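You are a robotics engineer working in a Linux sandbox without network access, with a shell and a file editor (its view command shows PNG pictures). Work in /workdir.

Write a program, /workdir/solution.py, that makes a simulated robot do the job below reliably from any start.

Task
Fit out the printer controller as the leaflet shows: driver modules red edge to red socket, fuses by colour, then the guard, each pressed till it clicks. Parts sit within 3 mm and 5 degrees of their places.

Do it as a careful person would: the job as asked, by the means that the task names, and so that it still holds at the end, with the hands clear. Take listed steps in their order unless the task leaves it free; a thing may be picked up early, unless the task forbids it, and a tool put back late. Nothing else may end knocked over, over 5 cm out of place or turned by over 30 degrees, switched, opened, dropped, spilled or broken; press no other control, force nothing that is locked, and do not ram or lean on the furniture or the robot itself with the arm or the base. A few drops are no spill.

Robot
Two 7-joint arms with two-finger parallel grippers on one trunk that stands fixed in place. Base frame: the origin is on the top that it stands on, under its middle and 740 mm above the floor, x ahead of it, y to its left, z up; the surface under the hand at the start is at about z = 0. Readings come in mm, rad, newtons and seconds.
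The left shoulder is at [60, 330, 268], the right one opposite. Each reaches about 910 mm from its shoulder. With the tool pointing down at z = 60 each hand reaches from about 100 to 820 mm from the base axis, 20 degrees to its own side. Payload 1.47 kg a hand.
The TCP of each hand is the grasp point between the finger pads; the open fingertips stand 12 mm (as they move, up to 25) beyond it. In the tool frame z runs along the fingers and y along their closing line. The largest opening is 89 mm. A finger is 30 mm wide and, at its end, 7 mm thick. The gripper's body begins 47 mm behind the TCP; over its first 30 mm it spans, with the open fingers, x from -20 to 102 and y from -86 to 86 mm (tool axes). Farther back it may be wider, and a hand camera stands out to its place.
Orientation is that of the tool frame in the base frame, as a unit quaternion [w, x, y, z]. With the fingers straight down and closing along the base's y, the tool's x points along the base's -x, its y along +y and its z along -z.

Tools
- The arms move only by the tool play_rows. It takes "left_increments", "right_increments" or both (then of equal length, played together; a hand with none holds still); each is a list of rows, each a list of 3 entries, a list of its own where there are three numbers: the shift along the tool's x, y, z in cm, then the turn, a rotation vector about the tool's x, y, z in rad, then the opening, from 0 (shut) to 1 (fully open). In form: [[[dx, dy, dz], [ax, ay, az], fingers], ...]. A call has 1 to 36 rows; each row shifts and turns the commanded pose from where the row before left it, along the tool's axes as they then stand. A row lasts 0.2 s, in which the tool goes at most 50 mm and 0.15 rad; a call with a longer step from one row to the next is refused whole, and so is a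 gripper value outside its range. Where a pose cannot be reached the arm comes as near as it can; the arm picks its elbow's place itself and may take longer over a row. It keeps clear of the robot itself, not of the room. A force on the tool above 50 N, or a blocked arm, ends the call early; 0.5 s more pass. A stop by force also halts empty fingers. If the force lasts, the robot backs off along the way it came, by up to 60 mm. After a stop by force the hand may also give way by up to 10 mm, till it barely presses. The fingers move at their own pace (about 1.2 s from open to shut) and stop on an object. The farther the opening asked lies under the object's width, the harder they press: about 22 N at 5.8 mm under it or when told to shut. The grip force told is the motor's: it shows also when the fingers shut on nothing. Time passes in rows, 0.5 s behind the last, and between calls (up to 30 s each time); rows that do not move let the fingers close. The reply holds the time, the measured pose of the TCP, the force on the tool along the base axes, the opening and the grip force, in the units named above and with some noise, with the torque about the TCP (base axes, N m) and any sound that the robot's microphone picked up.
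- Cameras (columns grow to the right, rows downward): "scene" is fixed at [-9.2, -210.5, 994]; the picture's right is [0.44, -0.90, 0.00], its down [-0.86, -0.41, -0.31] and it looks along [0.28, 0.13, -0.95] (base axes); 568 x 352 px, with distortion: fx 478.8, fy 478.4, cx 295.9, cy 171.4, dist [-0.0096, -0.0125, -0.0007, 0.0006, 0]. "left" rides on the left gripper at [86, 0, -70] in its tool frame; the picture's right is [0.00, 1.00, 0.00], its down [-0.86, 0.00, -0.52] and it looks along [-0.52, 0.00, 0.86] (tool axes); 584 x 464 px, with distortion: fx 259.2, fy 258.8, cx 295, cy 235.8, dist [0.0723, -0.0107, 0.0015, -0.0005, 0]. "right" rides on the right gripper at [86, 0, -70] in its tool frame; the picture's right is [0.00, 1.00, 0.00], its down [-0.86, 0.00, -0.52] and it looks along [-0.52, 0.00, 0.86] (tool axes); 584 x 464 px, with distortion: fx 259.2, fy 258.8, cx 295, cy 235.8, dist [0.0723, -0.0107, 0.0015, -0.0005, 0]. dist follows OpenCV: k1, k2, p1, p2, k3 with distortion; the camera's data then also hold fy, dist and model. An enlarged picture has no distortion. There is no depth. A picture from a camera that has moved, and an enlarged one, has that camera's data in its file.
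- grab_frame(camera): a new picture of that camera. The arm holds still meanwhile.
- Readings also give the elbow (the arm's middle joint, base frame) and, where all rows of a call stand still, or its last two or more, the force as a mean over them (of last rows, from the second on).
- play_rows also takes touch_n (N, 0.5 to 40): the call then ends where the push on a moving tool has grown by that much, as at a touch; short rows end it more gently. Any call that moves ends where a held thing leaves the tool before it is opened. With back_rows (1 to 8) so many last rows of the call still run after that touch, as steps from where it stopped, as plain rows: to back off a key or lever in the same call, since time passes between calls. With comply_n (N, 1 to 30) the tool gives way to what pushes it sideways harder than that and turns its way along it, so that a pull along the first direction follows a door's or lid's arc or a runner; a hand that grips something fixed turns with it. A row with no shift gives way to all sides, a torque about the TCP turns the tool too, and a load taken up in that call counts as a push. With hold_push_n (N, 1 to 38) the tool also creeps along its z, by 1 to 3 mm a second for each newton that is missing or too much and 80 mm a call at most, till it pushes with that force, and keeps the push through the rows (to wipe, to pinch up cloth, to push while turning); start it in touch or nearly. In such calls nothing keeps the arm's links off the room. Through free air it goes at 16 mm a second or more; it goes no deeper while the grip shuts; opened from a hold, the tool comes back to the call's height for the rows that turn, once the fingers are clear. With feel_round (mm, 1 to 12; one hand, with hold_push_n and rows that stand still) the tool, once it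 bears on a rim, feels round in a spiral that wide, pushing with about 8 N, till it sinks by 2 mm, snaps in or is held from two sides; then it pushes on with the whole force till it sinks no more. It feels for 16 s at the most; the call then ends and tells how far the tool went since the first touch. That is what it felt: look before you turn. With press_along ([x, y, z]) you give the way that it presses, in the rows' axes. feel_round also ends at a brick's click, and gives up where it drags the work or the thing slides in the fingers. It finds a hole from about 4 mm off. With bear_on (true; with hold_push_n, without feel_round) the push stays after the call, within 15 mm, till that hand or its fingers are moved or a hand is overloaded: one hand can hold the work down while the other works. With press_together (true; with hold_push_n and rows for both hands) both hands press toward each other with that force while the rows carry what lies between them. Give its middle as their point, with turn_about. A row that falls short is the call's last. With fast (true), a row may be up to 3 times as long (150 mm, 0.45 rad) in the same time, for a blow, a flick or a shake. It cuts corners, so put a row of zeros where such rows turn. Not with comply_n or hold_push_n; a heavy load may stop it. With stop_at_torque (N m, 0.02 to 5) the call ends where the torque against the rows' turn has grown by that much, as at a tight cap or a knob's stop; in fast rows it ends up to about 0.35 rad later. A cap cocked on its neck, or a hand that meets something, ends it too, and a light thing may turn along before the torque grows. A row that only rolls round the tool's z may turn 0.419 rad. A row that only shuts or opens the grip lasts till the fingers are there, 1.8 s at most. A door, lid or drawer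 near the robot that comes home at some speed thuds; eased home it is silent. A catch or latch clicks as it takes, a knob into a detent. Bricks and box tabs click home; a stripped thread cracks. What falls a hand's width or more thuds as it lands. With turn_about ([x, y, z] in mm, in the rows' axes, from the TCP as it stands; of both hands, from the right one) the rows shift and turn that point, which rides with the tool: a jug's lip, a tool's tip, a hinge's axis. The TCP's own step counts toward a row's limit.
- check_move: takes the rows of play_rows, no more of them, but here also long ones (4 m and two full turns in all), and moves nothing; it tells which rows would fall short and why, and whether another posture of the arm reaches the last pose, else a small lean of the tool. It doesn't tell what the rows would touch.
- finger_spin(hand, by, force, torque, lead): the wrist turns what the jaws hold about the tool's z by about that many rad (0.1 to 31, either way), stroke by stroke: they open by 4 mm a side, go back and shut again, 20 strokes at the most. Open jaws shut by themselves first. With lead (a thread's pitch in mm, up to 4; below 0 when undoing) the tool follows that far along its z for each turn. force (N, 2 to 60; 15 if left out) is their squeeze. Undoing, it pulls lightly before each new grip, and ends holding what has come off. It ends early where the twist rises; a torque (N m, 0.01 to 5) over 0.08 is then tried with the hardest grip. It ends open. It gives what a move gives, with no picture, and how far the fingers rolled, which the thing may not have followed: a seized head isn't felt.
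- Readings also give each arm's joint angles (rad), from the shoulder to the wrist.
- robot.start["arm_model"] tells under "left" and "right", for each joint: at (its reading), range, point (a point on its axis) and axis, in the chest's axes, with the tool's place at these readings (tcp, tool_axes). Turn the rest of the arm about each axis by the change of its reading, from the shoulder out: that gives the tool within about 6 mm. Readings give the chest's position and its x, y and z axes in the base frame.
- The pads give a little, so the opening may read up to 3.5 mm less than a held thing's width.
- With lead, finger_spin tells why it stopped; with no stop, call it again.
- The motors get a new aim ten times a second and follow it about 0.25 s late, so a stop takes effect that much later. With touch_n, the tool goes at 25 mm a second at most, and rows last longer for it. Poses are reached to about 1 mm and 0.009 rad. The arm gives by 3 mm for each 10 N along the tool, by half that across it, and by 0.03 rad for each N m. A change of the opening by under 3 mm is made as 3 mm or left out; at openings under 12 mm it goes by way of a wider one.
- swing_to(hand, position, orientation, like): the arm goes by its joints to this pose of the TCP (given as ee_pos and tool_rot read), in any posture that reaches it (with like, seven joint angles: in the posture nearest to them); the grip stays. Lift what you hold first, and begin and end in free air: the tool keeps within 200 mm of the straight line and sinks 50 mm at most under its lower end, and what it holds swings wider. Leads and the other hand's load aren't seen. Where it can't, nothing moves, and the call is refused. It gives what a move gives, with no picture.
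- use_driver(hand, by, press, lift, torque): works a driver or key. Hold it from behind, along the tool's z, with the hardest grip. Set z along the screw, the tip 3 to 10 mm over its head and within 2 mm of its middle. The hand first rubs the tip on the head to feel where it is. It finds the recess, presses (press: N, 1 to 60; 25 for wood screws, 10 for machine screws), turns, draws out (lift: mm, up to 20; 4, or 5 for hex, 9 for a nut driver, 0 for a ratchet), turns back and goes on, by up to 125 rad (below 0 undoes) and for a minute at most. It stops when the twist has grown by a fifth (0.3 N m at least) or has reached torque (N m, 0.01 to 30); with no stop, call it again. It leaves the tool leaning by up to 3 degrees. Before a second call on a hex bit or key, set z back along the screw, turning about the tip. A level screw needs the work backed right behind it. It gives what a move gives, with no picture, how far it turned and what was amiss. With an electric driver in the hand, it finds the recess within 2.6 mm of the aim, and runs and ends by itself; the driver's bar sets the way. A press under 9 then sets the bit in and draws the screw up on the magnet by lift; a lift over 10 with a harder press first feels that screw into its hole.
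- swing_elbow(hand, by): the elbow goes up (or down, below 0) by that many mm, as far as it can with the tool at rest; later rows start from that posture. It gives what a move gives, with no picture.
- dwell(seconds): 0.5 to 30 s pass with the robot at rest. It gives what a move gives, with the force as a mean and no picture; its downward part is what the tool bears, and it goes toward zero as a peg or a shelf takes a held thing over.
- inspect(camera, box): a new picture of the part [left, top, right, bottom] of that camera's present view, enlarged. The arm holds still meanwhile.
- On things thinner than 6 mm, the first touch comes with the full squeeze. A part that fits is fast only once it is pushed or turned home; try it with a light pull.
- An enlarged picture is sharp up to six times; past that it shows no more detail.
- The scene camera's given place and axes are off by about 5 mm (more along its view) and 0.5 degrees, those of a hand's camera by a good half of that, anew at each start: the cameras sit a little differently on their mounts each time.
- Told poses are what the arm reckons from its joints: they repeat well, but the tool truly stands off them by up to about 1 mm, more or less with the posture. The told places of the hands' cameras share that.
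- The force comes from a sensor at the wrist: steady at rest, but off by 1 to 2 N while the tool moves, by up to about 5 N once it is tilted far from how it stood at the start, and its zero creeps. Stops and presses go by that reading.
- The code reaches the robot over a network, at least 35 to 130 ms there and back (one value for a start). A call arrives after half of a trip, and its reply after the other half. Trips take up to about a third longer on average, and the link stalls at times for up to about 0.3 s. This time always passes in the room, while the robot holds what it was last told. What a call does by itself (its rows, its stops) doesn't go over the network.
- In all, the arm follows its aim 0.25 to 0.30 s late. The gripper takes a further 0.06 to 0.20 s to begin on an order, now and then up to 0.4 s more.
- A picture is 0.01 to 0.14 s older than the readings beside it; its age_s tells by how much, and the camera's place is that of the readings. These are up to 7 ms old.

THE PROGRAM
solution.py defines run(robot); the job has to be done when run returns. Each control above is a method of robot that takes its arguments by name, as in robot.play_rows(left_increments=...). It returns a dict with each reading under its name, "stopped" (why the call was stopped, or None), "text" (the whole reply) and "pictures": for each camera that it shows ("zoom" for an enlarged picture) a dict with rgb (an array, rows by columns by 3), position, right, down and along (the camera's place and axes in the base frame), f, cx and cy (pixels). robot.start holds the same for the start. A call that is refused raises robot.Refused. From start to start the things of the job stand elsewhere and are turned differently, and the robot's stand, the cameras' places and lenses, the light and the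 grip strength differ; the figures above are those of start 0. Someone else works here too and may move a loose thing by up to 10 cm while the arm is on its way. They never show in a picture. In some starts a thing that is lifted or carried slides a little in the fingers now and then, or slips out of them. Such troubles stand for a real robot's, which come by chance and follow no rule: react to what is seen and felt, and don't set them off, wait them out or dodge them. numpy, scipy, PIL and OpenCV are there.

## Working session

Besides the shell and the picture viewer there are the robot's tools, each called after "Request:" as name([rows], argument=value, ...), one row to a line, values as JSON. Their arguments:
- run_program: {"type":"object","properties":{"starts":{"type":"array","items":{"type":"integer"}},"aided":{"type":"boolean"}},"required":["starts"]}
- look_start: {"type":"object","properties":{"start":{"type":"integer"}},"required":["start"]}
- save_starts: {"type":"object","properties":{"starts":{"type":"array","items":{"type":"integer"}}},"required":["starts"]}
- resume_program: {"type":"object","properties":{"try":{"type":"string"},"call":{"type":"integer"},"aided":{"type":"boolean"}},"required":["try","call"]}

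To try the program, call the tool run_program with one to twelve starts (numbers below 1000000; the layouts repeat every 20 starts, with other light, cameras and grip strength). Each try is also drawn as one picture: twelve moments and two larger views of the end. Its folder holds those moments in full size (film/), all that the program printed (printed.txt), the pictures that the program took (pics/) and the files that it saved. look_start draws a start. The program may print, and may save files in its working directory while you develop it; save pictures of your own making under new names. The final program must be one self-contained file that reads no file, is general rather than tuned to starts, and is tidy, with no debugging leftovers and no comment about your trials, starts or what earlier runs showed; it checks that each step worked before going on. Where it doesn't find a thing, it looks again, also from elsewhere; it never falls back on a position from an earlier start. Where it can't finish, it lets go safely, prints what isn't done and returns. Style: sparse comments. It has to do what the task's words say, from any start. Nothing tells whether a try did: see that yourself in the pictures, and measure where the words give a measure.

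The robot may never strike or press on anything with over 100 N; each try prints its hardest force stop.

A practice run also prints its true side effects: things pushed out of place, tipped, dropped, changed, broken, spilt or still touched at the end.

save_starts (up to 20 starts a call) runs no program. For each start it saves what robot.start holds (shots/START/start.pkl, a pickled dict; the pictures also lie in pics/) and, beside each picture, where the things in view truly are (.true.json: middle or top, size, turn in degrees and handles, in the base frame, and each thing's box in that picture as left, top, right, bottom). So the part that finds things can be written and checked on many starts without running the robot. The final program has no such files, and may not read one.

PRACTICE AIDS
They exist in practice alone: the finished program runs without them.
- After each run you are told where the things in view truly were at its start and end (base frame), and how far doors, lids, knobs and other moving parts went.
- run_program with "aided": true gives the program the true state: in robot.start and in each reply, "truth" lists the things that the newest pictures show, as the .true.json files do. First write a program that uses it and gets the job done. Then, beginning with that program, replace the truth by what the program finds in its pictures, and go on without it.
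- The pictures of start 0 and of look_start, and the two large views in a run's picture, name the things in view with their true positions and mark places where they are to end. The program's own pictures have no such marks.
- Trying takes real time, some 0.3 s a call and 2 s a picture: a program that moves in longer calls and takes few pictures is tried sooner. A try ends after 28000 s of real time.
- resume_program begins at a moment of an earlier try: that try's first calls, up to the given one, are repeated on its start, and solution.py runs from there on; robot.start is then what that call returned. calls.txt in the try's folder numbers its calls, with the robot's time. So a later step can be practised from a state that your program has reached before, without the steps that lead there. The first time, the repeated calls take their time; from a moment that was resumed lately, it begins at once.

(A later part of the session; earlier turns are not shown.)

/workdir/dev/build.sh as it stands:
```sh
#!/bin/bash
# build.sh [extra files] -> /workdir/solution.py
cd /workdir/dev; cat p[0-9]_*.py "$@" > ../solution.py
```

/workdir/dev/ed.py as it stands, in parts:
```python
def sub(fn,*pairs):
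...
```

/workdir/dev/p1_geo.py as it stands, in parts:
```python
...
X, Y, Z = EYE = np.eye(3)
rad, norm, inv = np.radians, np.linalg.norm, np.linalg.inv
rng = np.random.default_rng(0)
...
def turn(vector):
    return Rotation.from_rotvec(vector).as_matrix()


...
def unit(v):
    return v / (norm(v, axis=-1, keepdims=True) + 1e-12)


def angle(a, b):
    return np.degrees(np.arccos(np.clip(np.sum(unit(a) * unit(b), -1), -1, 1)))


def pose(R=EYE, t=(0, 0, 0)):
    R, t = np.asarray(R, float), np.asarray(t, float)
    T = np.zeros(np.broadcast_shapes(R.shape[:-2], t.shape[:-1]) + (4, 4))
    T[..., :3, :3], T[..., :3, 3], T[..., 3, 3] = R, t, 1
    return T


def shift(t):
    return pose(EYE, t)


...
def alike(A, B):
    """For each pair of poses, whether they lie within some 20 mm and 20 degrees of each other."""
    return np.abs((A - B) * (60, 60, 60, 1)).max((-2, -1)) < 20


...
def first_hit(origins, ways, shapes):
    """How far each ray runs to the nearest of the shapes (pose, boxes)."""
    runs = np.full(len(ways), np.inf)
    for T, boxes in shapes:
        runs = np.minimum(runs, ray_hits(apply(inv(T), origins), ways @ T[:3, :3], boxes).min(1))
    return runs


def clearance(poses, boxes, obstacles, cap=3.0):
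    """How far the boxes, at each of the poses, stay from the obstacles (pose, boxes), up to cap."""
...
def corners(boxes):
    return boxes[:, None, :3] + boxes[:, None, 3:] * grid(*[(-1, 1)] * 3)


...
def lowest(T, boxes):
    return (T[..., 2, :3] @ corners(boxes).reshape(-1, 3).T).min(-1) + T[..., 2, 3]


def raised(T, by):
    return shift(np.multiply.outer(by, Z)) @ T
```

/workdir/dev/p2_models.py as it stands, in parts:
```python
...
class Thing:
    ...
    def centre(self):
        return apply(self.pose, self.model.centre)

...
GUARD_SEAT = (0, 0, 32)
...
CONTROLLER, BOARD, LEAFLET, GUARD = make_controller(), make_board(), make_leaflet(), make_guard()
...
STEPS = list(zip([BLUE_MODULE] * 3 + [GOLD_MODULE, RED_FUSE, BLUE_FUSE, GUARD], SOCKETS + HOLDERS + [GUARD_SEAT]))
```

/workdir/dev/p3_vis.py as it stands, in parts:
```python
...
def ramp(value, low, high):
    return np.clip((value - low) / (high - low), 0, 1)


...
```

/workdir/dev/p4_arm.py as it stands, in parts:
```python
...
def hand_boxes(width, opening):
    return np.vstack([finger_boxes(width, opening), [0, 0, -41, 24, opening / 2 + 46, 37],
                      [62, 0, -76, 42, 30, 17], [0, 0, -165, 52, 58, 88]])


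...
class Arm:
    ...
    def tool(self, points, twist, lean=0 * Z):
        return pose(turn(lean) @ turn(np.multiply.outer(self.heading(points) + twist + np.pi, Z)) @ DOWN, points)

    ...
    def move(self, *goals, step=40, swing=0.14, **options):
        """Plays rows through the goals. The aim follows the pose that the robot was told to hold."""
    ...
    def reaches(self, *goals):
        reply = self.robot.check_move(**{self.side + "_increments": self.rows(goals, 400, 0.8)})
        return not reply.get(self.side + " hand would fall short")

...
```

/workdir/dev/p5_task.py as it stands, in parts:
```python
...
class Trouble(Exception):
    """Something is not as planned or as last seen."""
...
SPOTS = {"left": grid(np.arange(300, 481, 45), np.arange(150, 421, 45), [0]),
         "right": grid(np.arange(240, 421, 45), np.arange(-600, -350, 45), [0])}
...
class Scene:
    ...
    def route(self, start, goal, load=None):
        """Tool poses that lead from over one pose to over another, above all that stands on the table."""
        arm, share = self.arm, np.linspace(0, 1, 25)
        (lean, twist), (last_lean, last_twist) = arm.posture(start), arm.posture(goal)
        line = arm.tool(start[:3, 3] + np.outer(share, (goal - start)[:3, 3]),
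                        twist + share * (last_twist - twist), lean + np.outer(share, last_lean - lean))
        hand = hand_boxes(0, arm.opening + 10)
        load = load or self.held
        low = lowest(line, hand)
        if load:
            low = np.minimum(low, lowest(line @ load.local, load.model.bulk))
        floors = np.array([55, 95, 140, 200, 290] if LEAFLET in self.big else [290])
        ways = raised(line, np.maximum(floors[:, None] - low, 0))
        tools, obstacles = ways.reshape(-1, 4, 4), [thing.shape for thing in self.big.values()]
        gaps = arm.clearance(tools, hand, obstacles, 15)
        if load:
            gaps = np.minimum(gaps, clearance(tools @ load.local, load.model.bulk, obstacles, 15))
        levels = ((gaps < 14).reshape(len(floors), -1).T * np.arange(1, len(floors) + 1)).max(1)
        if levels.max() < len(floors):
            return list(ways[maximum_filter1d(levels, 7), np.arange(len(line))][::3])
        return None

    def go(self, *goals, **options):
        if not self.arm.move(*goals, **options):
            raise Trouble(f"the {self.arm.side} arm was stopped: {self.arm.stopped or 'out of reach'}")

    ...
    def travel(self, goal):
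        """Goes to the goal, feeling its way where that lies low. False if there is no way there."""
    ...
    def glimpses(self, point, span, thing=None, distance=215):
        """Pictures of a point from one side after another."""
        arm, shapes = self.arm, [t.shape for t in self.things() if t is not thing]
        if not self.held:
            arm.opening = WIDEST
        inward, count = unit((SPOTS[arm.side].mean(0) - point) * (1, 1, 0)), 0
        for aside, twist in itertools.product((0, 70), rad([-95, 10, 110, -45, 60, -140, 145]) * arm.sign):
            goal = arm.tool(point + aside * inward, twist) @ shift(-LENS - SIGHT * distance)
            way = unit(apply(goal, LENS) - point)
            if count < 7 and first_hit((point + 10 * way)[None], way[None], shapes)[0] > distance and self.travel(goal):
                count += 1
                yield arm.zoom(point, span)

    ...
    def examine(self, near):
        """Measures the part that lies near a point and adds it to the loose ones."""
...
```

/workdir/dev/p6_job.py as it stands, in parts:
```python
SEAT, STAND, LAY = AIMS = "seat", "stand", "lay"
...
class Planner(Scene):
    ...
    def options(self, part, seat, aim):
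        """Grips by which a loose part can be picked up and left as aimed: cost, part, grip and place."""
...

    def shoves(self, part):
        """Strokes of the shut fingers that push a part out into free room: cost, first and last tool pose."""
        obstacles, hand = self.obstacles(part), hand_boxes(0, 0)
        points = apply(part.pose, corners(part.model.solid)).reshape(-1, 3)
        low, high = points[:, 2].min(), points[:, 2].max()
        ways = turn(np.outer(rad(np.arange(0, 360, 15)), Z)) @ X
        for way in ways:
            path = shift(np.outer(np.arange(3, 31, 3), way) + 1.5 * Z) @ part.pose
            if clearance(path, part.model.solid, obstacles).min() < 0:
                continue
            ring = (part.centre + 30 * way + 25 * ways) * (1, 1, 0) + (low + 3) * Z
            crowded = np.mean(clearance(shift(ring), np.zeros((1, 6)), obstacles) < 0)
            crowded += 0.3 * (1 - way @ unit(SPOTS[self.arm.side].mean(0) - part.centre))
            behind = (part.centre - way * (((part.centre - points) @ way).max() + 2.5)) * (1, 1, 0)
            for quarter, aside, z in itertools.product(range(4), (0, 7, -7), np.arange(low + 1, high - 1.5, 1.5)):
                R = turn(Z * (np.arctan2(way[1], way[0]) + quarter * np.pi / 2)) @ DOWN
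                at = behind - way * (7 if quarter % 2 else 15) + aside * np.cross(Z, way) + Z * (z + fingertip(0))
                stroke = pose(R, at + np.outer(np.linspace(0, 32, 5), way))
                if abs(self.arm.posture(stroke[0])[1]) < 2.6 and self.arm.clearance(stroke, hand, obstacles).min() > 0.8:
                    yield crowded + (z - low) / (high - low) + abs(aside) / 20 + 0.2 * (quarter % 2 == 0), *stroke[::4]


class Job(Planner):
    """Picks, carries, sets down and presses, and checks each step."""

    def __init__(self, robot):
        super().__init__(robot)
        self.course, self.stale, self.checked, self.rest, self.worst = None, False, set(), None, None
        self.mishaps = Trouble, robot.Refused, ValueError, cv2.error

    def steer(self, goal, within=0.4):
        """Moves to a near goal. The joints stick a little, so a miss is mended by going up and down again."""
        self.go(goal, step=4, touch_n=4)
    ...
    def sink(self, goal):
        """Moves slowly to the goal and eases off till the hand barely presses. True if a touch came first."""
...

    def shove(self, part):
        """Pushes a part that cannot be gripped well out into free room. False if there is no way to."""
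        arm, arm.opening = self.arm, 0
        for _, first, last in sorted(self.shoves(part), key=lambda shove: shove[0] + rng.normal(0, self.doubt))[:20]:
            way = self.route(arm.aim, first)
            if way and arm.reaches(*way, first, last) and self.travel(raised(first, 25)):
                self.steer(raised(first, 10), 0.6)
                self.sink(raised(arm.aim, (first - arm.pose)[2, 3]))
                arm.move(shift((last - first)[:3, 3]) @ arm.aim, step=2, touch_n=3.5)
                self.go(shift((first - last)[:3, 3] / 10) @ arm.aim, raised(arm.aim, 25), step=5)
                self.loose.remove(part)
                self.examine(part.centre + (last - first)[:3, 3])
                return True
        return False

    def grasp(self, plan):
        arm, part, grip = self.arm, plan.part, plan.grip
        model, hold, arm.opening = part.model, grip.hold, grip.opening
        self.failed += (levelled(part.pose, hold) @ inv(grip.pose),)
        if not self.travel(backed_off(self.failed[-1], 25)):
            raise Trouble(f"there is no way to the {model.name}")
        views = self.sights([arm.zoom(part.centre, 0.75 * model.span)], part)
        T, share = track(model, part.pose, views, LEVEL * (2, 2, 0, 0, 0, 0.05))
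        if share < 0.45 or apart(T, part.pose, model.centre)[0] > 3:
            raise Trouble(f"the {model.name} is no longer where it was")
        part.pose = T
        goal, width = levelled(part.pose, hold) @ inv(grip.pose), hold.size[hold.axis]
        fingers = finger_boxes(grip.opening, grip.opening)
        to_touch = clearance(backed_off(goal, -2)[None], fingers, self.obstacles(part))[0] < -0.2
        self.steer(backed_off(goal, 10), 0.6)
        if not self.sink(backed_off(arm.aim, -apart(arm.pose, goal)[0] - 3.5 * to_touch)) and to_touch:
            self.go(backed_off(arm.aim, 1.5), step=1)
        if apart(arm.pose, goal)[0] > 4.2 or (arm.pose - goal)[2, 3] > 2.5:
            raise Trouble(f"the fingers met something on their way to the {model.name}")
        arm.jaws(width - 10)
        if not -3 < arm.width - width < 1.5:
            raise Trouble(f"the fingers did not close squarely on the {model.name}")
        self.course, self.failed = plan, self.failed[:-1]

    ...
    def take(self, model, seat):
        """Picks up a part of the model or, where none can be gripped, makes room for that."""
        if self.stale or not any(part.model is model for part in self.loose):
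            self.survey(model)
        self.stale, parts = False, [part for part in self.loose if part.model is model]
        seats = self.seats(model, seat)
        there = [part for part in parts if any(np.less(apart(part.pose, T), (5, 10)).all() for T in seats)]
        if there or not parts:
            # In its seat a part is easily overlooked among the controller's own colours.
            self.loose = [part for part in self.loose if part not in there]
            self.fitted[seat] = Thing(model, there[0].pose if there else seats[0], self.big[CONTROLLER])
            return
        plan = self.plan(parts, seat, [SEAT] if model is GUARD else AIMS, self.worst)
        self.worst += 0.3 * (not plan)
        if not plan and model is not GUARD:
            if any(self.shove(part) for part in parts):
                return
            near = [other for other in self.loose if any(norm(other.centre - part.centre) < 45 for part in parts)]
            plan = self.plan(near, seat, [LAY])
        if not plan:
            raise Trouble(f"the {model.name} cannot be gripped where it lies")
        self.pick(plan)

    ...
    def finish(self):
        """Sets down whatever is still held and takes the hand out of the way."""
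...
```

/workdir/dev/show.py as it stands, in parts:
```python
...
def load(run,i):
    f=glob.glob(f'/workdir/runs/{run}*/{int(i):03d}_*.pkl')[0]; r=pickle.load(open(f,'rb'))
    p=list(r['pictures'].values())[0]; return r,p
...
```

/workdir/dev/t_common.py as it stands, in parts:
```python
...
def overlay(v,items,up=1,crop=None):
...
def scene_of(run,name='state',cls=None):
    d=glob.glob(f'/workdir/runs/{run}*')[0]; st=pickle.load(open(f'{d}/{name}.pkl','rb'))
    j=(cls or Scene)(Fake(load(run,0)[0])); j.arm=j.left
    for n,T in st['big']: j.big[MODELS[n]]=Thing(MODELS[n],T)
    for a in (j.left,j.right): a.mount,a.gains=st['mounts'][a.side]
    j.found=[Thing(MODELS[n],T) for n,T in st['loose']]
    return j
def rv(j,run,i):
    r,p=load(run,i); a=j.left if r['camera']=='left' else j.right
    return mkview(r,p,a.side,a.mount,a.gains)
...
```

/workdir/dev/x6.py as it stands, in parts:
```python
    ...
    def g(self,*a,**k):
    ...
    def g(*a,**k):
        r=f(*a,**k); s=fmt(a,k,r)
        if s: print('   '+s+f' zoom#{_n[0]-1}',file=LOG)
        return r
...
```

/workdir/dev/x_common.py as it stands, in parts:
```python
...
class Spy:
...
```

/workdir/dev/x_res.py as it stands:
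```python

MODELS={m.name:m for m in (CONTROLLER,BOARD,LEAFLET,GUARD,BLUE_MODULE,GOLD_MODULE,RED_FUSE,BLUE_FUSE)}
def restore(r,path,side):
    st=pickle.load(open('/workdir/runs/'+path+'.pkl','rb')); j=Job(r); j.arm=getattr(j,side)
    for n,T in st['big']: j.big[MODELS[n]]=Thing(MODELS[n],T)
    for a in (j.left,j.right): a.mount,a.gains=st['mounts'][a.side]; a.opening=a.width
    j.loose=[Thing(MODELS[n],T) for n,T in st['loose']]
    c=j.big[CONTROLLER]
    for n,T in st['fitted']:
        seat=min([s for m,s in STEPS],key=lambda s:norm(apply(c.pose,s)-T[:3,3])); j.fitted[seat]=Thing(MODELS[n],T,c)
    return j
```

View /workdir/v/a.png

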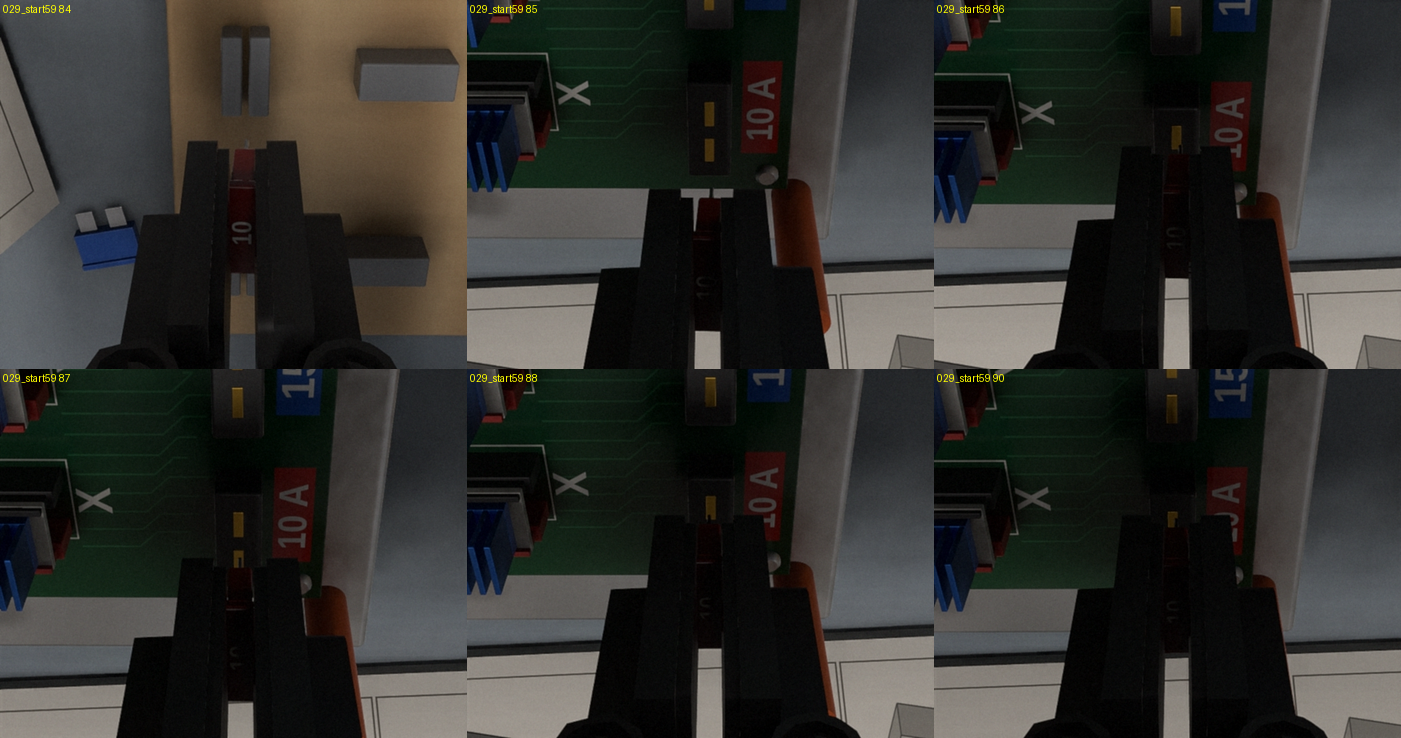

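```bash
cd /workdir/dev; cp -r . ../dev_bak30 2>/dev/null; cat ed.py; cat > /tmp/e.py <<'E'
from ed import sub
sub('p6_job.py',
(('    def shoves(self, part):','\n\nclass Job'),'''    def strokes(self, part):
        """Ways to drag a part by its top into free room with the shut fingers: cost, tool pose and shift."""
        arm, bulk, obstacles, hand = self.arm, part.model.bulk, self.obstacles(part), hand_boxes(0, 0)
        ways, twists = turn(np.outer(rad(np.arange(0, 360, 15)), Z)) @ X, rad(np.arange(-150, 151, 15))
        offsets = np.repeat([0 * Z, *ways[::3]], len(twists), 0)
        twists, size = np.resize(twists, len(offsets)), np.median(np.ptp(corners(bulk), axis=(0, 1)))
        tools = arm.tool(part.centre + 0.35 * size * offsets + 70 * Z, twists)
        for _ in range(8):
            tools = raised(tools, 1.5 * (_ == 7) * -1 - clearance(tools, hand, [(part.pose, bulk)], 50))
        fit = arm.clearance(tools, hand, obstacles) > 0.5
        tools, awkward = tools[fit], (0.2 * norm(offsets, axis=1) + 0.2 * (twists / 2.7) ** 4)[fit]
        for way, length in itertools.product(ways, (30,) if part.model is GUARD else (30, 60)):
            steps = shift(np.outer(np.linspace(3, length, 10), way))
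            if not len(tools) or clearance(raised(steps @ part.pose, 1.5), bulk, obstacles).min() < 0:
                continue
            end = part.centre + length * way
            ground = end - Z * first_hit(end[None], -Z[None], obstacles)
            crowded = np.mean(clearance(shift(ground + 1.3 * size * ways + 3 * Z), np.zeros((1, 6)), obstacles) < 0)
            cost = crowded + 0.3 * (1 - way @ unit(SPOTS[arm.side].mean(0) - part.centre)) + length / 600
            cost += 0.5 * (lowest(part.pose, bulk) > ground[2] + 5)
            gaps = arm.clearance((steps[1::2, None] @ tools).reshape(-1, 4, 4), hand, obstacles).reshape(5, -1).min(0)
            for k in np.flatnonzero(gaps > 0.5):
                yield cost + awkward[k] + 0.1 * (3 - gaps[k]), tools[k], length * way
'''),
(('    def shove(self, part):','    def grasp'),'''    def drag(self, part):
        """Drags a part that cannot be gripped well out into free room. False if there is no way to."""
        arm, arm.opening, refused = self.arm, 0, np.zeros((0, 4, 4))
        for _, first, stroke in sorted(self.strokes(part), key=lambda found: found[0] + rng.normal(0, self.doubt)):
            if len(refused) > 25 or alike(refused, first).any():
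                continue
            way = self.route(arm.aim, first)
            if way and arm.reaches(*way, first, shift(stroke) @ first) and self.travel(raised(first, 25)):
                self.steer(raised(first, 10), 0.6)
                if not self.sink(raised(arm.aim, (first - arm.pose)[2, 3] - 3)):
                    raise Trouble(f"the {part.model.name} is no longer where it was")
                arm.move(shift(stroke) @ arm.aim, step=3, hold_push_n=5)
                arm.aim = arm.pose
                self.go(raised(arm.aim, 25), step=5)
                self.loose.remove(part)
                self.examine(part.centre + stroke)
                return True
            refused = np.concatenate([refused, first[None]])
        return False

'''),
('''        if not plan and model is not GUARD:
            if any(self.shove(part) for part in parts):
                return
''','''        if not plan and any(self.drag(part) for part in parts):
            return
        if not plan and model is not GUARD:
'''),
('''        for _ in range(8):
            tools = raised(tools, 1.5 * (_ == 7) * -1 - clearance(tools, hand, [(part.pose, bulk)], 50))
        fit = arm.clearance(tools, hand, obstacles) > 0.5
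''','''        for _ in range(8):
            tools = raised(tools, -clearance(tools, hand, [(part.pose, bulk)], 50))
        fit = arm.clearance(raised(tools, -1.5), hand, obstacles) > 0.5
'''))
sub('p5_task.py',
('''        line = arm.tool(start[:3, 3] + np.outer(share, (goal - start)[:3, 3]),
                        twist + share * (last_twist - twist), lean + np.outer(share, last_lean - lean))
''','''        points = start[:3, 3] + np.outer(share, (goal - start)[:3, 3])
        # The way bends round the arm's own shoulder: what fell there would be out of reach.
        out = (points - arm.shoulder) * (1, 1, 0)
        radii = norm(out, axis=1)
        least = np.minimum(np.minimum(radii[0] + 400 * share, radii[-1] + 400 * share[::-1]), 220)
        line = arm.tool(points + unit(out) * np.maximum(least - radii, 0)[:, None],
                        twist + share * (last_twist - twist), lean + np.outer(share, last_lean - lean))
'''),
('''            if count < 7 and first_hit((point + 10 * way)[None], way[None], shapes)[0] > distance and self.travel(goal):
''','''            seen = first_hit((point + 10 * way)[None], way[None], shapes)[0] > distance
            room = arm.clearance(goal[None], hand_boxes(0, arm.opening), self.obstacles(), 10)[0] > 8
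            if count < 7 and seen and room and self.travel(goal):
'''))
sub('x6.py',("'shove'","'drag'"))
E
PYTHONPATH=. python3 /tmp/e.py; cat > t_shove.py <<'E'
from t_common import *
for a in sys.argv[1:]:
    run,name=a.split(':')
    j=scene_of(run,name,cls=Job); j.loose=j.found
    for part in j.loose:
        if part.model is GUARD: j.arm=j.right
        seat=dict(STEPS)[part.model]; line=f'{run} {part.model.name:12s} {part.centre.round()} tilt {angle(part.pose[:3,2],Z):3.0f} low {lowest(part.pose,part.model.boxes):.1f}'
        for aim in (SEAT,STAND,LAY)[:1 if part.model is GUARD else 3]:
            o=sorted(j.options(part,seat,aim),key=lambda o:o[0])
            if o: line+=f' | {aim} {o[0][0]:.2f}'
        t0=time.time(); s=sorted(j.strokes(part),key=lambda s:s[0])
        if s: line+=f' || {len(s)} drags best {s[0][0]:.2f} from {s[0][1][:3,3].round()} way {s[0][2].round()} {time.time()-t0:.1f}s'
        else: line+=f' || no drag {time.time()-t0:.1f}s'
        print(line)
E
python3 t_shove.py 029_start56:plan74 029_start56:plan84 029_start50:plan186 029_start59:plan22 029_start47:plan22 2>&1 | tail -30; ls ../runs/029_start59 ../runs/029_start47 | grep plan | head -40 | tr '\n' ' '
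```

```text
def sub(fn,*pairs):
    s=open(fn).read()
    for a,b in pairs:
        if isinstance(a,tuple):
            i=s.index(a[0]); k=s.index(a[1],i) if a[1] else len(s); s=s[:i]+b+s[k:]
        else:
            assert s.count(a)==1,(fn,a,s.count(a)); s=s.replace(a,b)
    open(fn,'w').write(s)
029_start56 red fuse     [376.  81.   2.] tilt  87 low -0.1 || 25 drags best 0.46 from [381.  85.  30.] way [15. 26.  0.] 0.1s
029_start56 blue fuse    [361. 173.   7.] tilt 106 low -0.0 | lay 1.39 || 4665 drags best 0.05 from [361. 173.  39.] way [ 8. 29.  0.] 0.9s
029_start56 blue fuse    [362. 173.   6.] tilt 105 low 0.4 | lay 2.86 || 2679 drags best 0.06 from [362. 173.  37.] way [15. 26.  0.] 0.5s
029_start56 red fuse     [372. 105.   2.] tilt  87 low -0.5 || 134 drags best 0.08 from [372. 105.  30.] way [15. 26.  0.] 0.2s
029_start50 orange guard [ 187. -301.   42.] tilt  12 low 28.1 | seat 0.60 || 1890 drags best 0.74 from [ 187. -301.   78.] way [  8. -29.   0.] 0.3s
029_start59 gold module  [209. 144.  13.] tilt  67 low -0.2 | stand 1.10 | lay 1.08 || 4611 drags best 0.22 from [209. 144.  45.] way [ 0. 60.  0.] 1.4s
029_start59 blue module  [323. 202.   6.] tilt  97 low -0.6 | lay 0.74 || 6542 drags best 0.05 from [323. 202.  40.] way [21. 21.  0.] 1.8s
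029_start59 blue fuse    [388. 136.   2.] tilt  87 low -0.2 | lay 2.13 || 34 drags best 0.28 from [388. 136.  30.] way [ 0. 60.  0.] 0.2s
029_start59 red fuse     [337. 105.  12.] tilt  87 low 9.1 | lay 1.93 || 581 drags best 0.39 from [337. 105.  40.] way [-26.  15.   0.] 0.6s
029_start59 blue module  [229.  88.  16.] tilt  98 low 8.7 | lay 0.85 || 5462 drags best 0.14 from [229.  88.  49.] way [15. 26.  0.] 1.6s
029_start59 blue module  [302.  77.  27.] tilt   1 low 10.3 | seat 0.26 | stand 0.21 | lay 1.47 || no drag 0.1s
029_start47 blue module  [161.  43.  15.] tilt  98 low 8.6 | stand 2.56 | lay 0.83 || 5292 drags best 0.09 from [161.  43.  49.] way [21. 21.  0.] 1.5s
029_start47 gold module  [162.  99.   9.] tilt 102 low -0.0 | lay 0.98 || 5056 drags best 0.12 from [162.  99.  46.] way [30. 52.  0.] 1.4s
029_start47 blue module  [229.  53.  16.] tilt  98 low 9.0 | lay 1.31 || 709 drags best 0.61 from [229.  53.  50.] way [ 21. -21.   0.] 0.4s
029_start47 blue module  [241.   5.  28.] tilt   1 low 10.8 | seat 0.19 | stand 0.20 | lay 1.45 || no drag 0.1s
029_start47 red fuse     [302. -29.   7.] tilt 101 low 0.2 | lay 3.25 || 2718 drags best 0.14 from [302. -29.  39.] way [26. 15.  0.] 1.1s
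029_start47 blue fuse    [312.  70.  12.] tilt  87 low 9.3 | lay 1.98 || 2651 drags best 0.30 from [312.  70.  40.] way [-26.  15.   0.] 0.9s
plan100.pkl plan104.pkl plan109.pkl plan116.pkl plan121.pkl plan146.pkl plan151.pkl plan165.pkl plan170.pkl plan175.pkl plan197.pkl plan203.pkl plan205.pkl plan207.pkl plan218.pkl plan22.pkl plan229.pkl plan240.pkl plan251.pkl plan259.pkl plan263.pkl plan269.pkl plan275.pkl plan277.pkl plan279.pkl plan28.pkl plan284.pkl plan290.pkl plan322.pkl plan33.pkl plan337.pkl plan51.pkl plan56.pkl plan62.pkl plan78.pkl plan83.pkl plan107.pkl plan114.pkl plan121.pkl plan130.pkl 
```

```bash
cd /workdir/dev; grep -n "find orange\|TROUBLE in take" ../runs/029_start50/log.txt | sed -n 1,14p; cat > t_g.py <<'E'
from t_common import *
j=scene_of('029_start50','plan186',Job); g=j.found[0]
ims=[]
for i in (183,184,185):
    v=rv(j,'029_start50',i); ims.append(overlay(v,[(GUARD,g.pose)]))
    print([ (t['name'],t['centre'],t.get('tilt'),t.get('size')) for t in load('029_start50',i)[0]['truth'] if t['name']=='board guard'])
mosaic(ims,'/workdir/v/a.png',3,0.85,['']*3)
E
python3 t_g.py
```

```text
1166:   find orange guard 2 [ 188. -486.   13.] 0.60 655 tilt 2 zoom#157
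1168:   find orange guard 3 [ 190. -486.   17.] 0.75 622 tilt 0 zoom#158
1203:   find orange guard 2 [ 207. -386.   16.] 0.67 706 tilt 0 zoom#171
1205:   find orange guard 3 [ 207. -386.   16.] 0.73 647 tilt 0 zoom#172
1241:   find orange guard 2 [ 172. -316.   12.] 0.82 943 tilt 12 zoom#185
1249:!!! TROUBLE in take: the orange guard cannot be gripped where it lies z#185
1265:   find orange guard 2 [ 171. -316.   12.] 0.83 940 tilt 12 zoom#194
1273:!!! TROUBLE in take: the orange guard cannot be gripped where it lies z#194
1289:   find orange guard 2 [ 172. -316.   14.] 0.81 905 tilt 12 zoom#205
1297:!!! TROUBLE in take: the orange guard cannot be gripped where it lies z#205
1313:   find orange guard 2 [ 172. -316.   14.] 0.81 921 tilt 12 zoom#216
1321:!!! TROUBLE in take: the orange guard cannot be gripped where it lies z#216
1337:   find orange guard 2 [ 172. -316.   14.] 0.66 916 tilt 13 zoom#228
1339:   find orange guard 3 [ 174. -306.   16.] 0.80 883 tilt 13 zoom#229
[('board guard', [187.0, -301.0, 39.0], 12, [182.0, 104.0, 22.0])]
[('board guard', [187.0, -301.0, 39.0], 12, [182.0, 104.0, 22.0])]
[('board guard', [187.0, -301.0, 39.0], 12, [182.0, 104.0, 22.0])]
```

View /workdir/v/a.png

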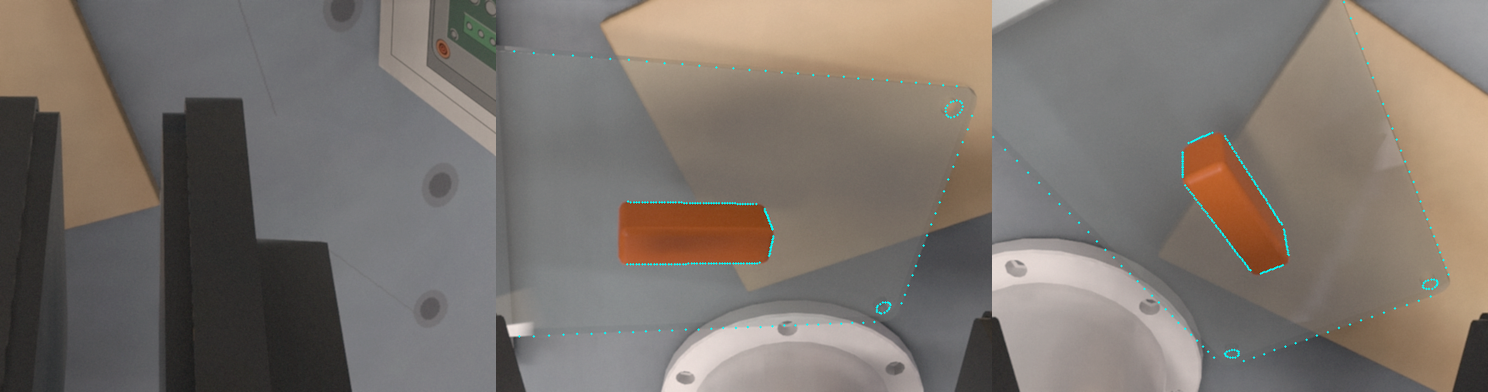

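```bash
cd /workdir/dev; cat > /tmp/e.py <<'E'
from ed import sub
sub('p6_job.py',
('''        tools, awkward = tools[fit], (0.2 * norm(offsets, axis=1) + 0.2 * (twists / 2.7) ** 4)[fit]
''','''        cramped = ramp(norm(tools[:, :2, 3] - arm.shoulder[:2], axis=1), 190, 130)
        tools, awkward = tools[fit], (0.2 * norm(offsets, axis=1) + 0.2 * (twists / 2.7) ** 4 + cramped)[fit]
'''))
E
PYTHONPATH=. python3 /tmp/e.py; python3 t_shove.py 029_start50:plan186; sed -n 1238,1252p ../runs/029_start50/log.txt | cut -c1-130
cat > x12.py <<'E'

def run(robot):
    r=Spy(robot); j=restore(r,'029_start50/plan186','right')
    print(j.fit(GUARD,GUARD_SEAT)); j.finish()
E
./build.sh x_common.py x6.py x_res.py x12.py
```

```text
029_start50 orange guard [ 187. -301.   42.] tilt  12 low 28.1 | seat 0.60 || 1890 drags best 1.35 from [ 223. -301.   62.] way [  8. -29.   0.] 0.3s
[951] r 19  t=1623.2 p=[201.0, -318.8, 122.3] w=88.3/0 F=[0.0, 0.5, 0.7] el=273 q=[0.7, -1.7, -0.7, 3.2, -0.7, 1.7, 0.8]  {'stops 
[953] check: ["row 6, 7, 8, 9, 10 (row 6: the arm would meet the robot's body; short by 5.0 mm and 0.227 rad; no clear posture rea
[955] r 11  t=1626.3 p=[191.0, -297.8, 122.5] w=88.3/0 F=[0.2, 0.3, 0.8] el=226 q=[1.0, -1.8, -0.8, 3.1, -0.8, 1.8, 0.1]  {'stops 
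   find orange guard 2 [ 172. -316.   12.] 0.82 943 tilt 12 zoom#185
< survey 32s 
> plan z#186
[957] check: ['row 3, 4, 5, 6, 7, 8, 9, 10, 11, 12 (row 3: joint 2, 4 at its end (1 is at the shoulder); short by 4.0 mm and 0.017
[958] check: ['row 3, 4, 5, 6, 7, 8, 9, 10, 11, 12, 13, 14, 15, 16, 17, 18 (row 3: joint 2, 4 at its end (1 is at the shoulder); s
[959] check: ['row 3, 4, 5, 6, 7, 8, 9, 10, 11, 12, 13, 14, 15, 16, 17, 18, 19, 20 (row 3: joint 2, 4 at its end (1 is at the shou
[960] check: ['row 3, 4, 5, 6, 7, 8, 9, 10, 11, 12, 13 (row 3: joint 2, 4 at its end (1 is at the shoulder); short by 3.0 mm and 0
< plan 8s NONE
!!! TROUBLE in take: the orange guard cannot be gripped where it lies z#185
> recover z#186
[961] r 4  t=1629.9 p=[191.0, -297.8, 122.5] w=88.3/0 F=[0.2, 0.3, 0.7] el=226 q=[1.0, -1.8, -0.8, 3.1, -0.8, 1.8, 0.1]  {'stops s
[962] r 7  t=1632.0 p=[191.4, -298.2, 147.6] w=88.3/0 F=[0.0, 0.3, 0.6] el=244 q=[1.1, -1.8, -0.7, 3.1, -0.7, 1.8, 0.1]  {'stops s
```

Request:
resume_program(try="029_start50", call=955, aided=true)

```text
start 50: the program ran to its end; ended at 2454 s after 583 calls; force stops 0; side effects: none; picture: runs/031_start50/film.png
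truly, at the start (base frame, mm): printer controller middle [203.0, -172.0, 40.0], turned 166.0 degrees; blue driver module middle [246.0, 68.0, 16.0], turned 102.0 degrees; blue driver module middle [151.0, -36.0, 12.0], turned -177.0 degrees; blue driver module middle [258.0, -67.0, 7.0], turned 101.0 degrees; gold driver module middle [153.0, 90.0, 7.0], turned -45.0 degrees; red blade fuse middle [336.0, -54.0, 2.0], turned -113.0 degrees; blue blade fuse middle [337.0, 2.0, 2.0], turned -122.0 degrees; board guard middle [197.0, -478.0, 20.0], turned -134.0 degrees; controller leaflet middle [471.0, -169.0, 133.0], turned -85.0 degrees; module board middle [240.0, 15.0, 10.0], turned -90.0 degrees; guard board middle [222.0, -387.0, 5.0], turned -71.0 degrees
truly, at the end (base frame, mm): printer controller middle [203.0, -172.0, 40.0], turned 166.0 degrees; blue driver module middle [244.0, -205.0, 53.0], turned 166.0 degrees; blue driver module middle [213.0, -197.0, 53.0], turned 166.0 degrees; blue driver module middle [182.0, -189.0, 54.0], turned 166.0 degrees; gold driver module middle [151.0, -182.0, 53.0], turned 166.0 degrees; red blade fuse middle [259.0, -161.0, 51.0], turned 167.0 degrees; blue blade fuse middle [224.0, -152.0, 51.0], turned 166.0 degrees; board guard middle [200.0, -330.0, 20.0], turned -107.0 degrees; guard board middle [223.0, -387.0, 5.0], turned -71.0 degrees
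trying again: the right arm was stopped: stopped in row 24 (right hand): the arm was blocked (arm near the robot's body); the commanded pose is now the measured one
trying again: the right arm was stopped: stopped in row 25 (right hand): the arm was blocked (arm near the robot's body); the commanded pose is now the measured one
trying again: the right arm was stopped: stopped in row 26 (right hand): the arm was blocked (arm near the robot's body); the commanded pose is now the measured one
trying again: the orange guard is no longer where it was
trying again: the right arm was stopped: stopped in row 25 (right hand): the arm was blocked (arm near the robot's body); the commanded pose is now the measured one
trying again: the right arm was stopped: stopped in row 24 (right hand): the arm was blocked (arm near the robot's body); the commanded pose is now the measured one
trying again: the right arm was stopped: stopped in row 12 (right hand): the arm was blocked (arm near the robot's body); the commanded pose is now the measured one
trying again: the right arm was stopped: stopped in row 26 (right hand): the arm was blocked (arm near the robot's body); the commanded pose is now the measured one
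trying again: the right arm was stopped: stopped in row 11 (right hand): the arm was blocked (arm near the robot's body); the commanded pose is now the measured one
trying again: the right arm was stopped: stopped in row 19 (right hand): the arm was blocked (arm near the robot's body); the commanded pose is now the measured one
trying again: the orange guard is no longer where it was
trying again: the right arm was stopped: stopped in row 11 (right hand): the arm was blocked (arm near the robot's body); the commanded pose is now the measured one
trying again: the orange guard is no longer where it was
trying again: the right arm was stopped: stopped in row 11 (right hand): the arm was blocked (arm near the robot's body); the commanded pose is now the measured one
trying again: the orange guard is no longer where it was
False
```

```bash
cd /workdir/dev; sed -E "s/\{'stops so far': [0-9]+\}//; s/; the commanded.*//; s/F=\[[^]]*\]//" ../runs/031_start50/log.txt | grep -v "^>" | cut -c1-210 | head -110
```

```text
< use 0s 
[1] check: ['row 9, 10, 11 (row 9: joint 2, 4 at its end (1 is at the shoulder); short by 32.0 mm and 0.035 rad; another posture of the arm reaches the last pose)']
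[2] check: ['row 9, 10, 11, 12 (row 9: joint 2, 4 at its end (1 is at the shoulder); short by 46.0 mm and 0.297 rad; another posture of the arm reaches the last pose)']
[3] check: ['row 9, 10, 11, 12 (row 9: joint 2, 4 at its end (1 is at the shoulder); short by 47.0 mm and 0.07 rad; another posture of the arm reaches the last pose)']
[4] check: ["row 9, 10, 11, 12 (row 9: the arm would meet the robot's body; short by 35.0 mm and 0.175 rad; another posture of the arm reaches the last pose)"]
< plan 4s NONE
[7] r 19  t=1634.0 p=[224.2, -301.6, 86.6] w=0.0/22  el=326 q=[0.8, -1.5, -1.0, 3.2, -1.0, 1.5, 1.4]  
[8] r 6 {'touch_n': 4} t=1635.9 p=[224.2, -301.2, 71.4] w=0.0/22  el=261 q=[0.9, -1.7, -1.2, 3.2, -1.2, 1.7, 1.5]  
[9] r 6  t=1637.7 p=[223.5, -302.2, 71.9] w=0.0/21  el=252 q=[0.9, -1.7, -1.2, 3.2, -1.2, 1.7, 1.5]  
[10] r 6  t=1639.5 p=[223.2, -301.1, 71.6] w=0.0/22  el=250 q=[0.9, -1.7, -1.2, 3.2, -1.2, 1.7, 1.6]  
[11] r 15 {'touch_n': 3.5} t=1642.9 p=[223.5, -300.8, 59.9] w=0.0/21  el=161 q=[1.0, -2.0, -1.4, 3.2, -1.4, 2.0, 1.6] stopped in row 14 (right hand): the force on the tool changed by as much as was asked
[12] r 3  t=1644.2 p=[223.6, -301.0, 59.9] w=0.0/22  el=167 q=[1.0, -2.0, -1.4, 3.2, -1.4, 2.0, 1.6]  
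[13] r 3  t=1645.4 p=[223.5, -300.9, 59.9] w=0.0/21  el=179 q=[1.0, -1.9, -1.4, 3.2, -1.4, 1.9, 1.6]  
[14] r 12 {'hold_push_n': 5} t=1648.4 p=[231.4, -329.6, 54.3] w=0.0/21  el=179 q=[0.8, -1.9, -1.4, 3.1, -1.4, 1.9, 1.4]  
[15] r 8  t=1650.7 p=[231.6, -329.5, 79.0] w=0.0/22  el=236 q=[0.8, -1.7, -1.2, 3.1, -1.2, 1.8, 1.4]  
[17] r 25  t=1656.0 p=[213.7, -304.0, 151.5] w=88.3/0  el=239 q=[1.2, -1.8, -0.8, 3.0, -0.8, 1.9, -0.5] stopped in row 24 (right hand): the arm was blocked (arm near the robot's body)
!!! TROUBLE in drag: the right arm was stopped: stopped in row 24 (right hand): the arm was blocked (arm near the robot's body)
[18] r 4  t=1657.4 p=[214.2, -303.9, 151.6] w=88.3/0  el=239 q=[1.2, -1.8, -0.8, 3.0, -0.8, 1.9, -0.5]  
< recover 1s 
< use 0s 
[20] r 12  t=1660.6 p=[299.9, -190.0, 330.3] w=88.3/0  el=441 q=[1.8, -1.1, -0.7, 2.3, -0.6, 1.8, -0.3]  
   locate controller 0.64 166 [ 203. -172.   39.] zoom#1
[30] check: ["row 9, 10 (row 9: the arm would meet the robot's body; short by 39.0 mm and 0.0 rad; no clear posture reaches the last pose from here)"]
[32] r 19  t=1669.5 p=[201.8, -320.9, 122.3] w=88.3/0  el=281 q=[0.7, -1.7, -0.7, 3.2, -0.7, 1.7, 0.7]  
[34] check: ["row 9, 10 (row 9: the arm would meet the robot's body; short by 45.0 mm and 0.192 rad; no clear posture reaches the last pose from here)"]
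[36] r 13  t=1673.0 p=[192.8, -299.2, 122.0] w=88.3/0  el=251 q=[0.9, -1.8, -0.7, 3.2, -0.7, 1.7, 0.0]  
   find orange guard 2 [ 172. -317.   14.] 0.82 910 tilt 12 zoom#10
< survey 31s 
[38] check: ['row 9, 10, 11 (row 9: joint 2, 4 at its end (1 is at the shoulder); short by 32.0 mm and 0.035 rad; another posture of the arm reaches the last pose)']
[39] check: ['row 9, 10, 11, 12 (row 9: joint 2, 4 at its end (1 is at the shoulder); short by 48.0 mm and 0.07 rad; another posture of the arm reaches the last pose)']
[40] check: ['row 9, 10, 11, 12 (row 9: joint 2, 4 at its end (1 is at the shoulder); short by 47.0 mm and 0.314 rad; another posture of the arm reaches the last pose)']
[41] check: ['row 9, 10, 11, 12 (row 9: joint 2, 4 at its end (1 is at the shoulder); short by 32.0 mm and 0.157 rad; another posture of the arm reaches the last pose)']
< plan 5s NONE
[44] r 19  t=1681.7 p=[223.6, -301.4, 86.9] w=0.0/23  el=313 q=[0.8, -1.5, -1.0, 3.2, -1.0, 1.5, 1.7]  
[45] r 6 {'touch_n': 4} t=1683.5 p=[223.6, -300.9, 71.8] w=0.0/23  el=244 q=[0.9, -1.7, -1.2, 3.2, -1.2, 1.7, 1.8]  
[46] r 6  t=1685.4 p=[223.9, -302.1, 71.8] w=0.0/23  el=238 q=[0.9, -1.7, -1.2, 3.2, -1.2, 1.7, 1.8]  
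[47] r 6  t=1687.2 p=[223.3, -301.9, 71.3] w=0.0/23  el=232 q=[0.9, -1.8, -1.2, 3.2, -1.2, 1.7, 1.8]  
[48] r 14 {'touch_n': 3.5} t=1690.5 p=[223.4, -301.4, 60.6] w=0.0/23  el=150 q=[1.0, -2.0, -1.4, 3.2, -1.4, 2.0, 1.9] stopped in row 14 (right hand): the force on the tool changed by as much as was asked
[49] r 12 {'hold_push_n': 5} t=1693.6 p=[231.0, -330.9, 54.8] w=0.0/22  el=151 q=[0.8, -2.0, -1.5, 3.2, -1.5, 2.0, 1.7]  
[50] r 8  t=1695.8 p=[231.1, -330.5, 78.7] w=0.0/22  el=208 q=[0.9, -1.8, -1.2, 3.1, -1.2, 1.8, 1.7]  
[52] r 27  t=1702.9 p=[216.5, -303.2, 150.5] w=88.8/0  el=235 q=[1.2, -1.8, -0.8, 3.0, -0.8, 1.9, -0.4] stopped in row 25 (right hand): the arm was blocked (arm near the robot's body)
!!! TROUBLE in drag: the right arm was stopped: stopped in row 25 (right hand): the arm was blocked (arm near the robot's body)
[53] r 4  t=1704.3 p=[216.9, -303.2, 150.6] w=88.8/0  el=235 q=[1.2, -1.8, -0.8, 3.0, -0.8, 1.9, -0.4]  
< recover 1s 
< use 0s 
[55] r 12  t=1707.5 p=[301.1, -190.0, 329.6] w=88.8/0  el=435 q=[1.8, -1.1, -0.7, 2.3, -0.6, 1.8, -0.3]  
   locate controller 0.64 160 [ 203. -171.   39.] zoom#12
[64] check: ["row 9, 10 (row 9: the arm would meet the robot's body; short by 38.0 mm and 0.0 rad; no clear posture reaches the last pose from here)"]
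[66] r 19  t=1716.2 p=[202.1, -322.0, 122.4] w=88.8/0  el=277 q=[0.7, -1.7, -0.7, 3.1, -0.7, 1.7, 0.8]  
[68] check: ["row 9, 10 (row 9: the arm would meet the robot's body; short by 45.0 mm and 0.192 rad; no clear posture reaches the last pose from here)"]
[70] r 13  t=1719.8 p=[194.0, -300.1, 121.8] w=88.8/0  el=247 q=[0.9, -1.8, -0.8, 3.2, -0.8, 1.8, 0.0]  
   find orange guard 2 [ 173. -318.   14.] 0.81 930 tilt 12 zoom#20
< survey 29s 
[72] check: ['row 9, 10, 11 (row 9: joint 2, 4 at its end (1 is at the shoulder); short by 36.0 mm and 0.035 rad; another posture of the arm reaches the last pose)']
[73] check: ['row 9, 10, 11, 12 (row 9: joint 2, 4 at its end (1 is at the shoulder); short by 47.0 mm and 0.314 rad; another posture of the arm reaches the last pose)']
[74] check: ['row 9, 10, 11, 12 (row 9: joint 2, 4 at its end (1 is at the shoulder); short by 47.0 mm and 0.07 rad; another posture of the arm reaches the last pose)']
[75] check: ["row 9, 10, 11, 12 (row 9: the arm would meet the robot's body; short by 33.0 mm and 0.175 rad; another posture of the arm reaches the last pose)"]
< plan 4s NONE
[78] r 19  t=1728.4 p=[224.3, -303.4, 86.8] w=0.0/23  el=321 q=[0.8, -1.5, -1.0, 3.2, -1.0, 1.5, 2.0]  
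[79] r 6 {'touch_n': 4} t=1730.3 p=[224.4, -303.8, 72.3] w=0.0/23  el=258 q=[0.9, -1.7, -1.2, 3.2, -1.2, 1.7, 2.1]  
[80] r 6  t=1732.1 p=[223.6, -303.0, 72.1] w=0.0/23  el=251 q=[0.9, -1.7, -1.2, 3.2, -1.2, 1.7, 2.1]  
[81] r 16 {'touch_n': 3.5} t=1735.8 p=[224.0, -303.6, 60.7] w=0.0/23  el=156 q=[1.0, -2.0, -1.4, 3.2, -1.4, 2.0, 2.1] stopped in row 16 (right hand): the force on the tool changed by as much as was asked
[82] r 3  t=1737.1 p=[224.0, -303.9, 60.7] w=0.0/23  el=168 q=[1.0, -2.0, -1.4, 3.2, -1.4, 1.9, 2.1]  
[83] r 13 {'hold_push_n': 5} t=1740.3 p=[239.5, -329.6, 52.7] w=0.0/23  el=172 q=[0.9, -1.9, -1.5, 3.1, -1.5, 1.9, 2.0]  
[84] r 8  t=1742.5 p=[238.9, -329.4, 77.1] w=0.0/23  el=230 q=[0.9, -1.8, -1.2, 3.1, -1.2, 1.8, 2.0]  
[86] r 27  t=1748.4 p=[210.0, -302.9, 151.7] w=88.8/0  el=237 q=[1.2, -1.8, -0.8, 3.0, -0.8, 1.9, -0.5] stopped in row 26 (right hand): the arm was blocked (arm near the robot's body)
!!! TROUBLE in drag: the right arm was stopped: stopped in row 26 (right hand): the arm was blocked (arm near the robot's body)
[87] r 4  t=1749.8 p=[210.4, -302.9, 151.8] w=88.8/0  el=237 q=[1.2, -1.8, -0.8, 3.0, -0.8, 1.9, -0.5]  
< recover 1s 
< use 0s 
[89] r 12  t=1753.0 p=[300.5, -190.2, 330.3] w=88.8/0  el=442 q=[1.8, -1.1, -0.7, 2.3, -0.6, 1.8, -0.3]  
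   locate controller 0.64 167 [ 203. -172.   39.] zoom#22
[99] check: ["row 9, 10 (row 9: the arm would meet the robot's body; short by 36.0 mm and 0.0 rad; no clear posture reaches the last pose from here)"]
[101] r 19  t=1761.8 p=[206.1, -322.5, 122.5] w=88.8/0  el=291 q=[0.7, -1.6, -0.7, 3.1, -0.7, 1.6, 0.8]  
[103] check: ["row 9, 10 (row 9: the arm would meet the robot's body; short by 42.0 mm and 0.175 rad; no clear posture reaches the last pose from here)"]
[105] r 13  t=1765.4 p=[196.6, -300.6, 122.2] w=88.8/0  el=258 q=[0.9, -1.7, -0.7, 3.2, -0.7, 1.7, 0.0]  
   find orange guard 2 [ 176. -318.   14.] 0.74 878 tilt 10 zoom#31
< survey 27s 
[107] check: ['row 9, 10, 11 (row 9: joint 2, 4 at its end (1 is at the shoulder); short by 31.0 mm and 0.035 rad; another posture of the arm reaches the last pose)']
[108] check: ['row 9, 10, 11, 12 (row 9: joint 2, 4 at its end (1 is at the shoulder); short by 30.0 mm and 0.192 rad; another posture of the arm reaches the last pose)']
[109] check: ['row 9, 10, 11, 12 (row 9: joint 2, 4 at its end (1 is at the shoulder); short by 43.0 mm and 0.279 rad; another posture of the arm reaches the last pose)']
[110] check: ['row 9, 10, 11, 12 (row 9: joint 2, 4 at its end (1 is at the shoulder); short by 45.0 mm and 0.052 rad; another posture of the arm reaches the last pose)']
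< plan 4s NONE
[113] r 13  t=1773.0 p=[225.9, -304.7, 119.6] w=0.0/22  el=312 q=[0.9, -1.5, -0.8, 3.1, -0.8, 1.6, 0.2]  
[114] r 10 {'touch_n': 5} t=1775.7 p=[225.5, -305.0, 83.3] w=0.0/22  el=315 q=[0.8, -1.5, -1.0, 3.2, -1.0, 1.5, 0.2]  
[115] r 6 {'touch_n': 4} t=1777.5 p=[226.1, -305.0, 67.4] w=0.0/21  el=247 q=[0.9, -1.7, -1.2, 3.2, -1.2, 1.7, 0.3]  
[116] r 6  t=1779.3 p=[225.8, -305.5, 67.6] w=0.0/22  el=236 q=[0.9, -1.7, -1.3, 3.2, -1.3, 1.7, 0.3]  
[117] r 6  t=1781.2 p=[224.8, -304.6, 67.3] w=0.0/22  el=231 q=[0.9, -1.8, -1.3, 3.2, -1.3, 1.7, 0.3]  
[118] r 6  t=1783.0 p=[225.4, -305.3, 67.1] w=0.0/22  el=234 q=[0.9, -1.7, -1.3, 3.2, -1.3, 1.7, 0.3]  
[119] r 15 {'touch_n': 3.5} t=1786.8 p=[225.3, -305.3, 57.3] w=0.0/22  el=150 q=[1.0, -2.0, -1.4, 3.2, -1.4, 2.0, 0.3]  
!!! TROUBLE in drag: the orange guard is no longer where it was z#31
[120] r 4  t=1788.6 p=[225.3, -305.3, 57.2] w=3.9/0  el=150 q=[1.0, -2.0, -1.4, 3.2, -1.4, 2.0, 0.3]  
[121] r 7  t=1790.6 p=[224.9, -305.4, 80.6] w=3.9/0  el=194 q=[1.0, -1.9, -1.2, 3.1, -1.2, 1.9, 0.3]  
[122] r 6  t=1792.4 p=[224.9, -305.3, 111.0] w=3.9/0  el=236 q=[1.1, -1.8, -1.0, 3.1, -1.0, 1.8, 0.3]  
< recover 6s 
< use 0s 
[124] r 12  t=1795.6 p=[300.3, -191.2, 328.8] w=3.9/0  el=400 q=[2.0, -1.2, -0.7, 2.3, -0.7, 1.9, -0.1]  
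   locate controller 0.66 144 [ 203. -172.   39.] zoom#33
[131] check: ["row 9, 10 (row 9: the arm would meet the robot's body; short by 11.0 mm and 0.0 rad; no clear posture reaches the last pose from here; it does with the tool turned by [-0.035, 0.262, 0.0] rad abo
[133] r 19  t=1805.2 p=[204.2, -323.1, 120.3] w=88.8/0  el=242 q=[0.8, -1.8, -0.8, 3.1, -0.8, 1.8, 0.9]  
[135] check: ["row 9, 10 (row 9: the arm would meet the robot's body; short by 42.0 mm and 0.175 rad; no clear posture reaches the last pose from here)"]
[137] r 13  t=1808.8 p=[195.7, -301.7, 121.9] w=88.8/0  el=222 q=[1.0, -1.8, -0.8, 3.1, -0.8, 1.9, 0.1]  
   find orange guard 2 [ 175. -319.   12.] 0.72 898 tilt 10 zoom#39
< survey 27s 
[139] check: ['row 9, 10, 11, 12 (row 9: joint 2, 4 at its end (1 is at the shoulder); short by 45.0 mm and 0.052 rad; another posture of the arm reaches the last pose)']
[140] check: ['row 9, 10, 11 (row 9: joint 2, 4 at its end (1 is at the shoulder); short by 31.0 mm and 0.035 rad; another posture of the arm reaches the last pose)']
[141] check: ['row 9, 10, 11, 12 (row 9: joint 2, 4 at its end (1 is at the shoulder); short by 43.0 mm and 0.279 rad; another posture of the arm reaches the last pose)']
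[142] check: ['row 9, 10, 11, 12 (row 9: joint 2, 4 at its end (1 is at the shoulder); short by 30.0 mm and 0.192 rad; another posture of the arm reaches the last pose)']
< plan 4s NONE
[145] r 19  t=1817.6 p=[225.1, -306.0, 119.7] w=0.0/22  el=317 q=[0.9, -1.5, -0.8, 3.1, -0.8, 1.6, 1.5]  
```

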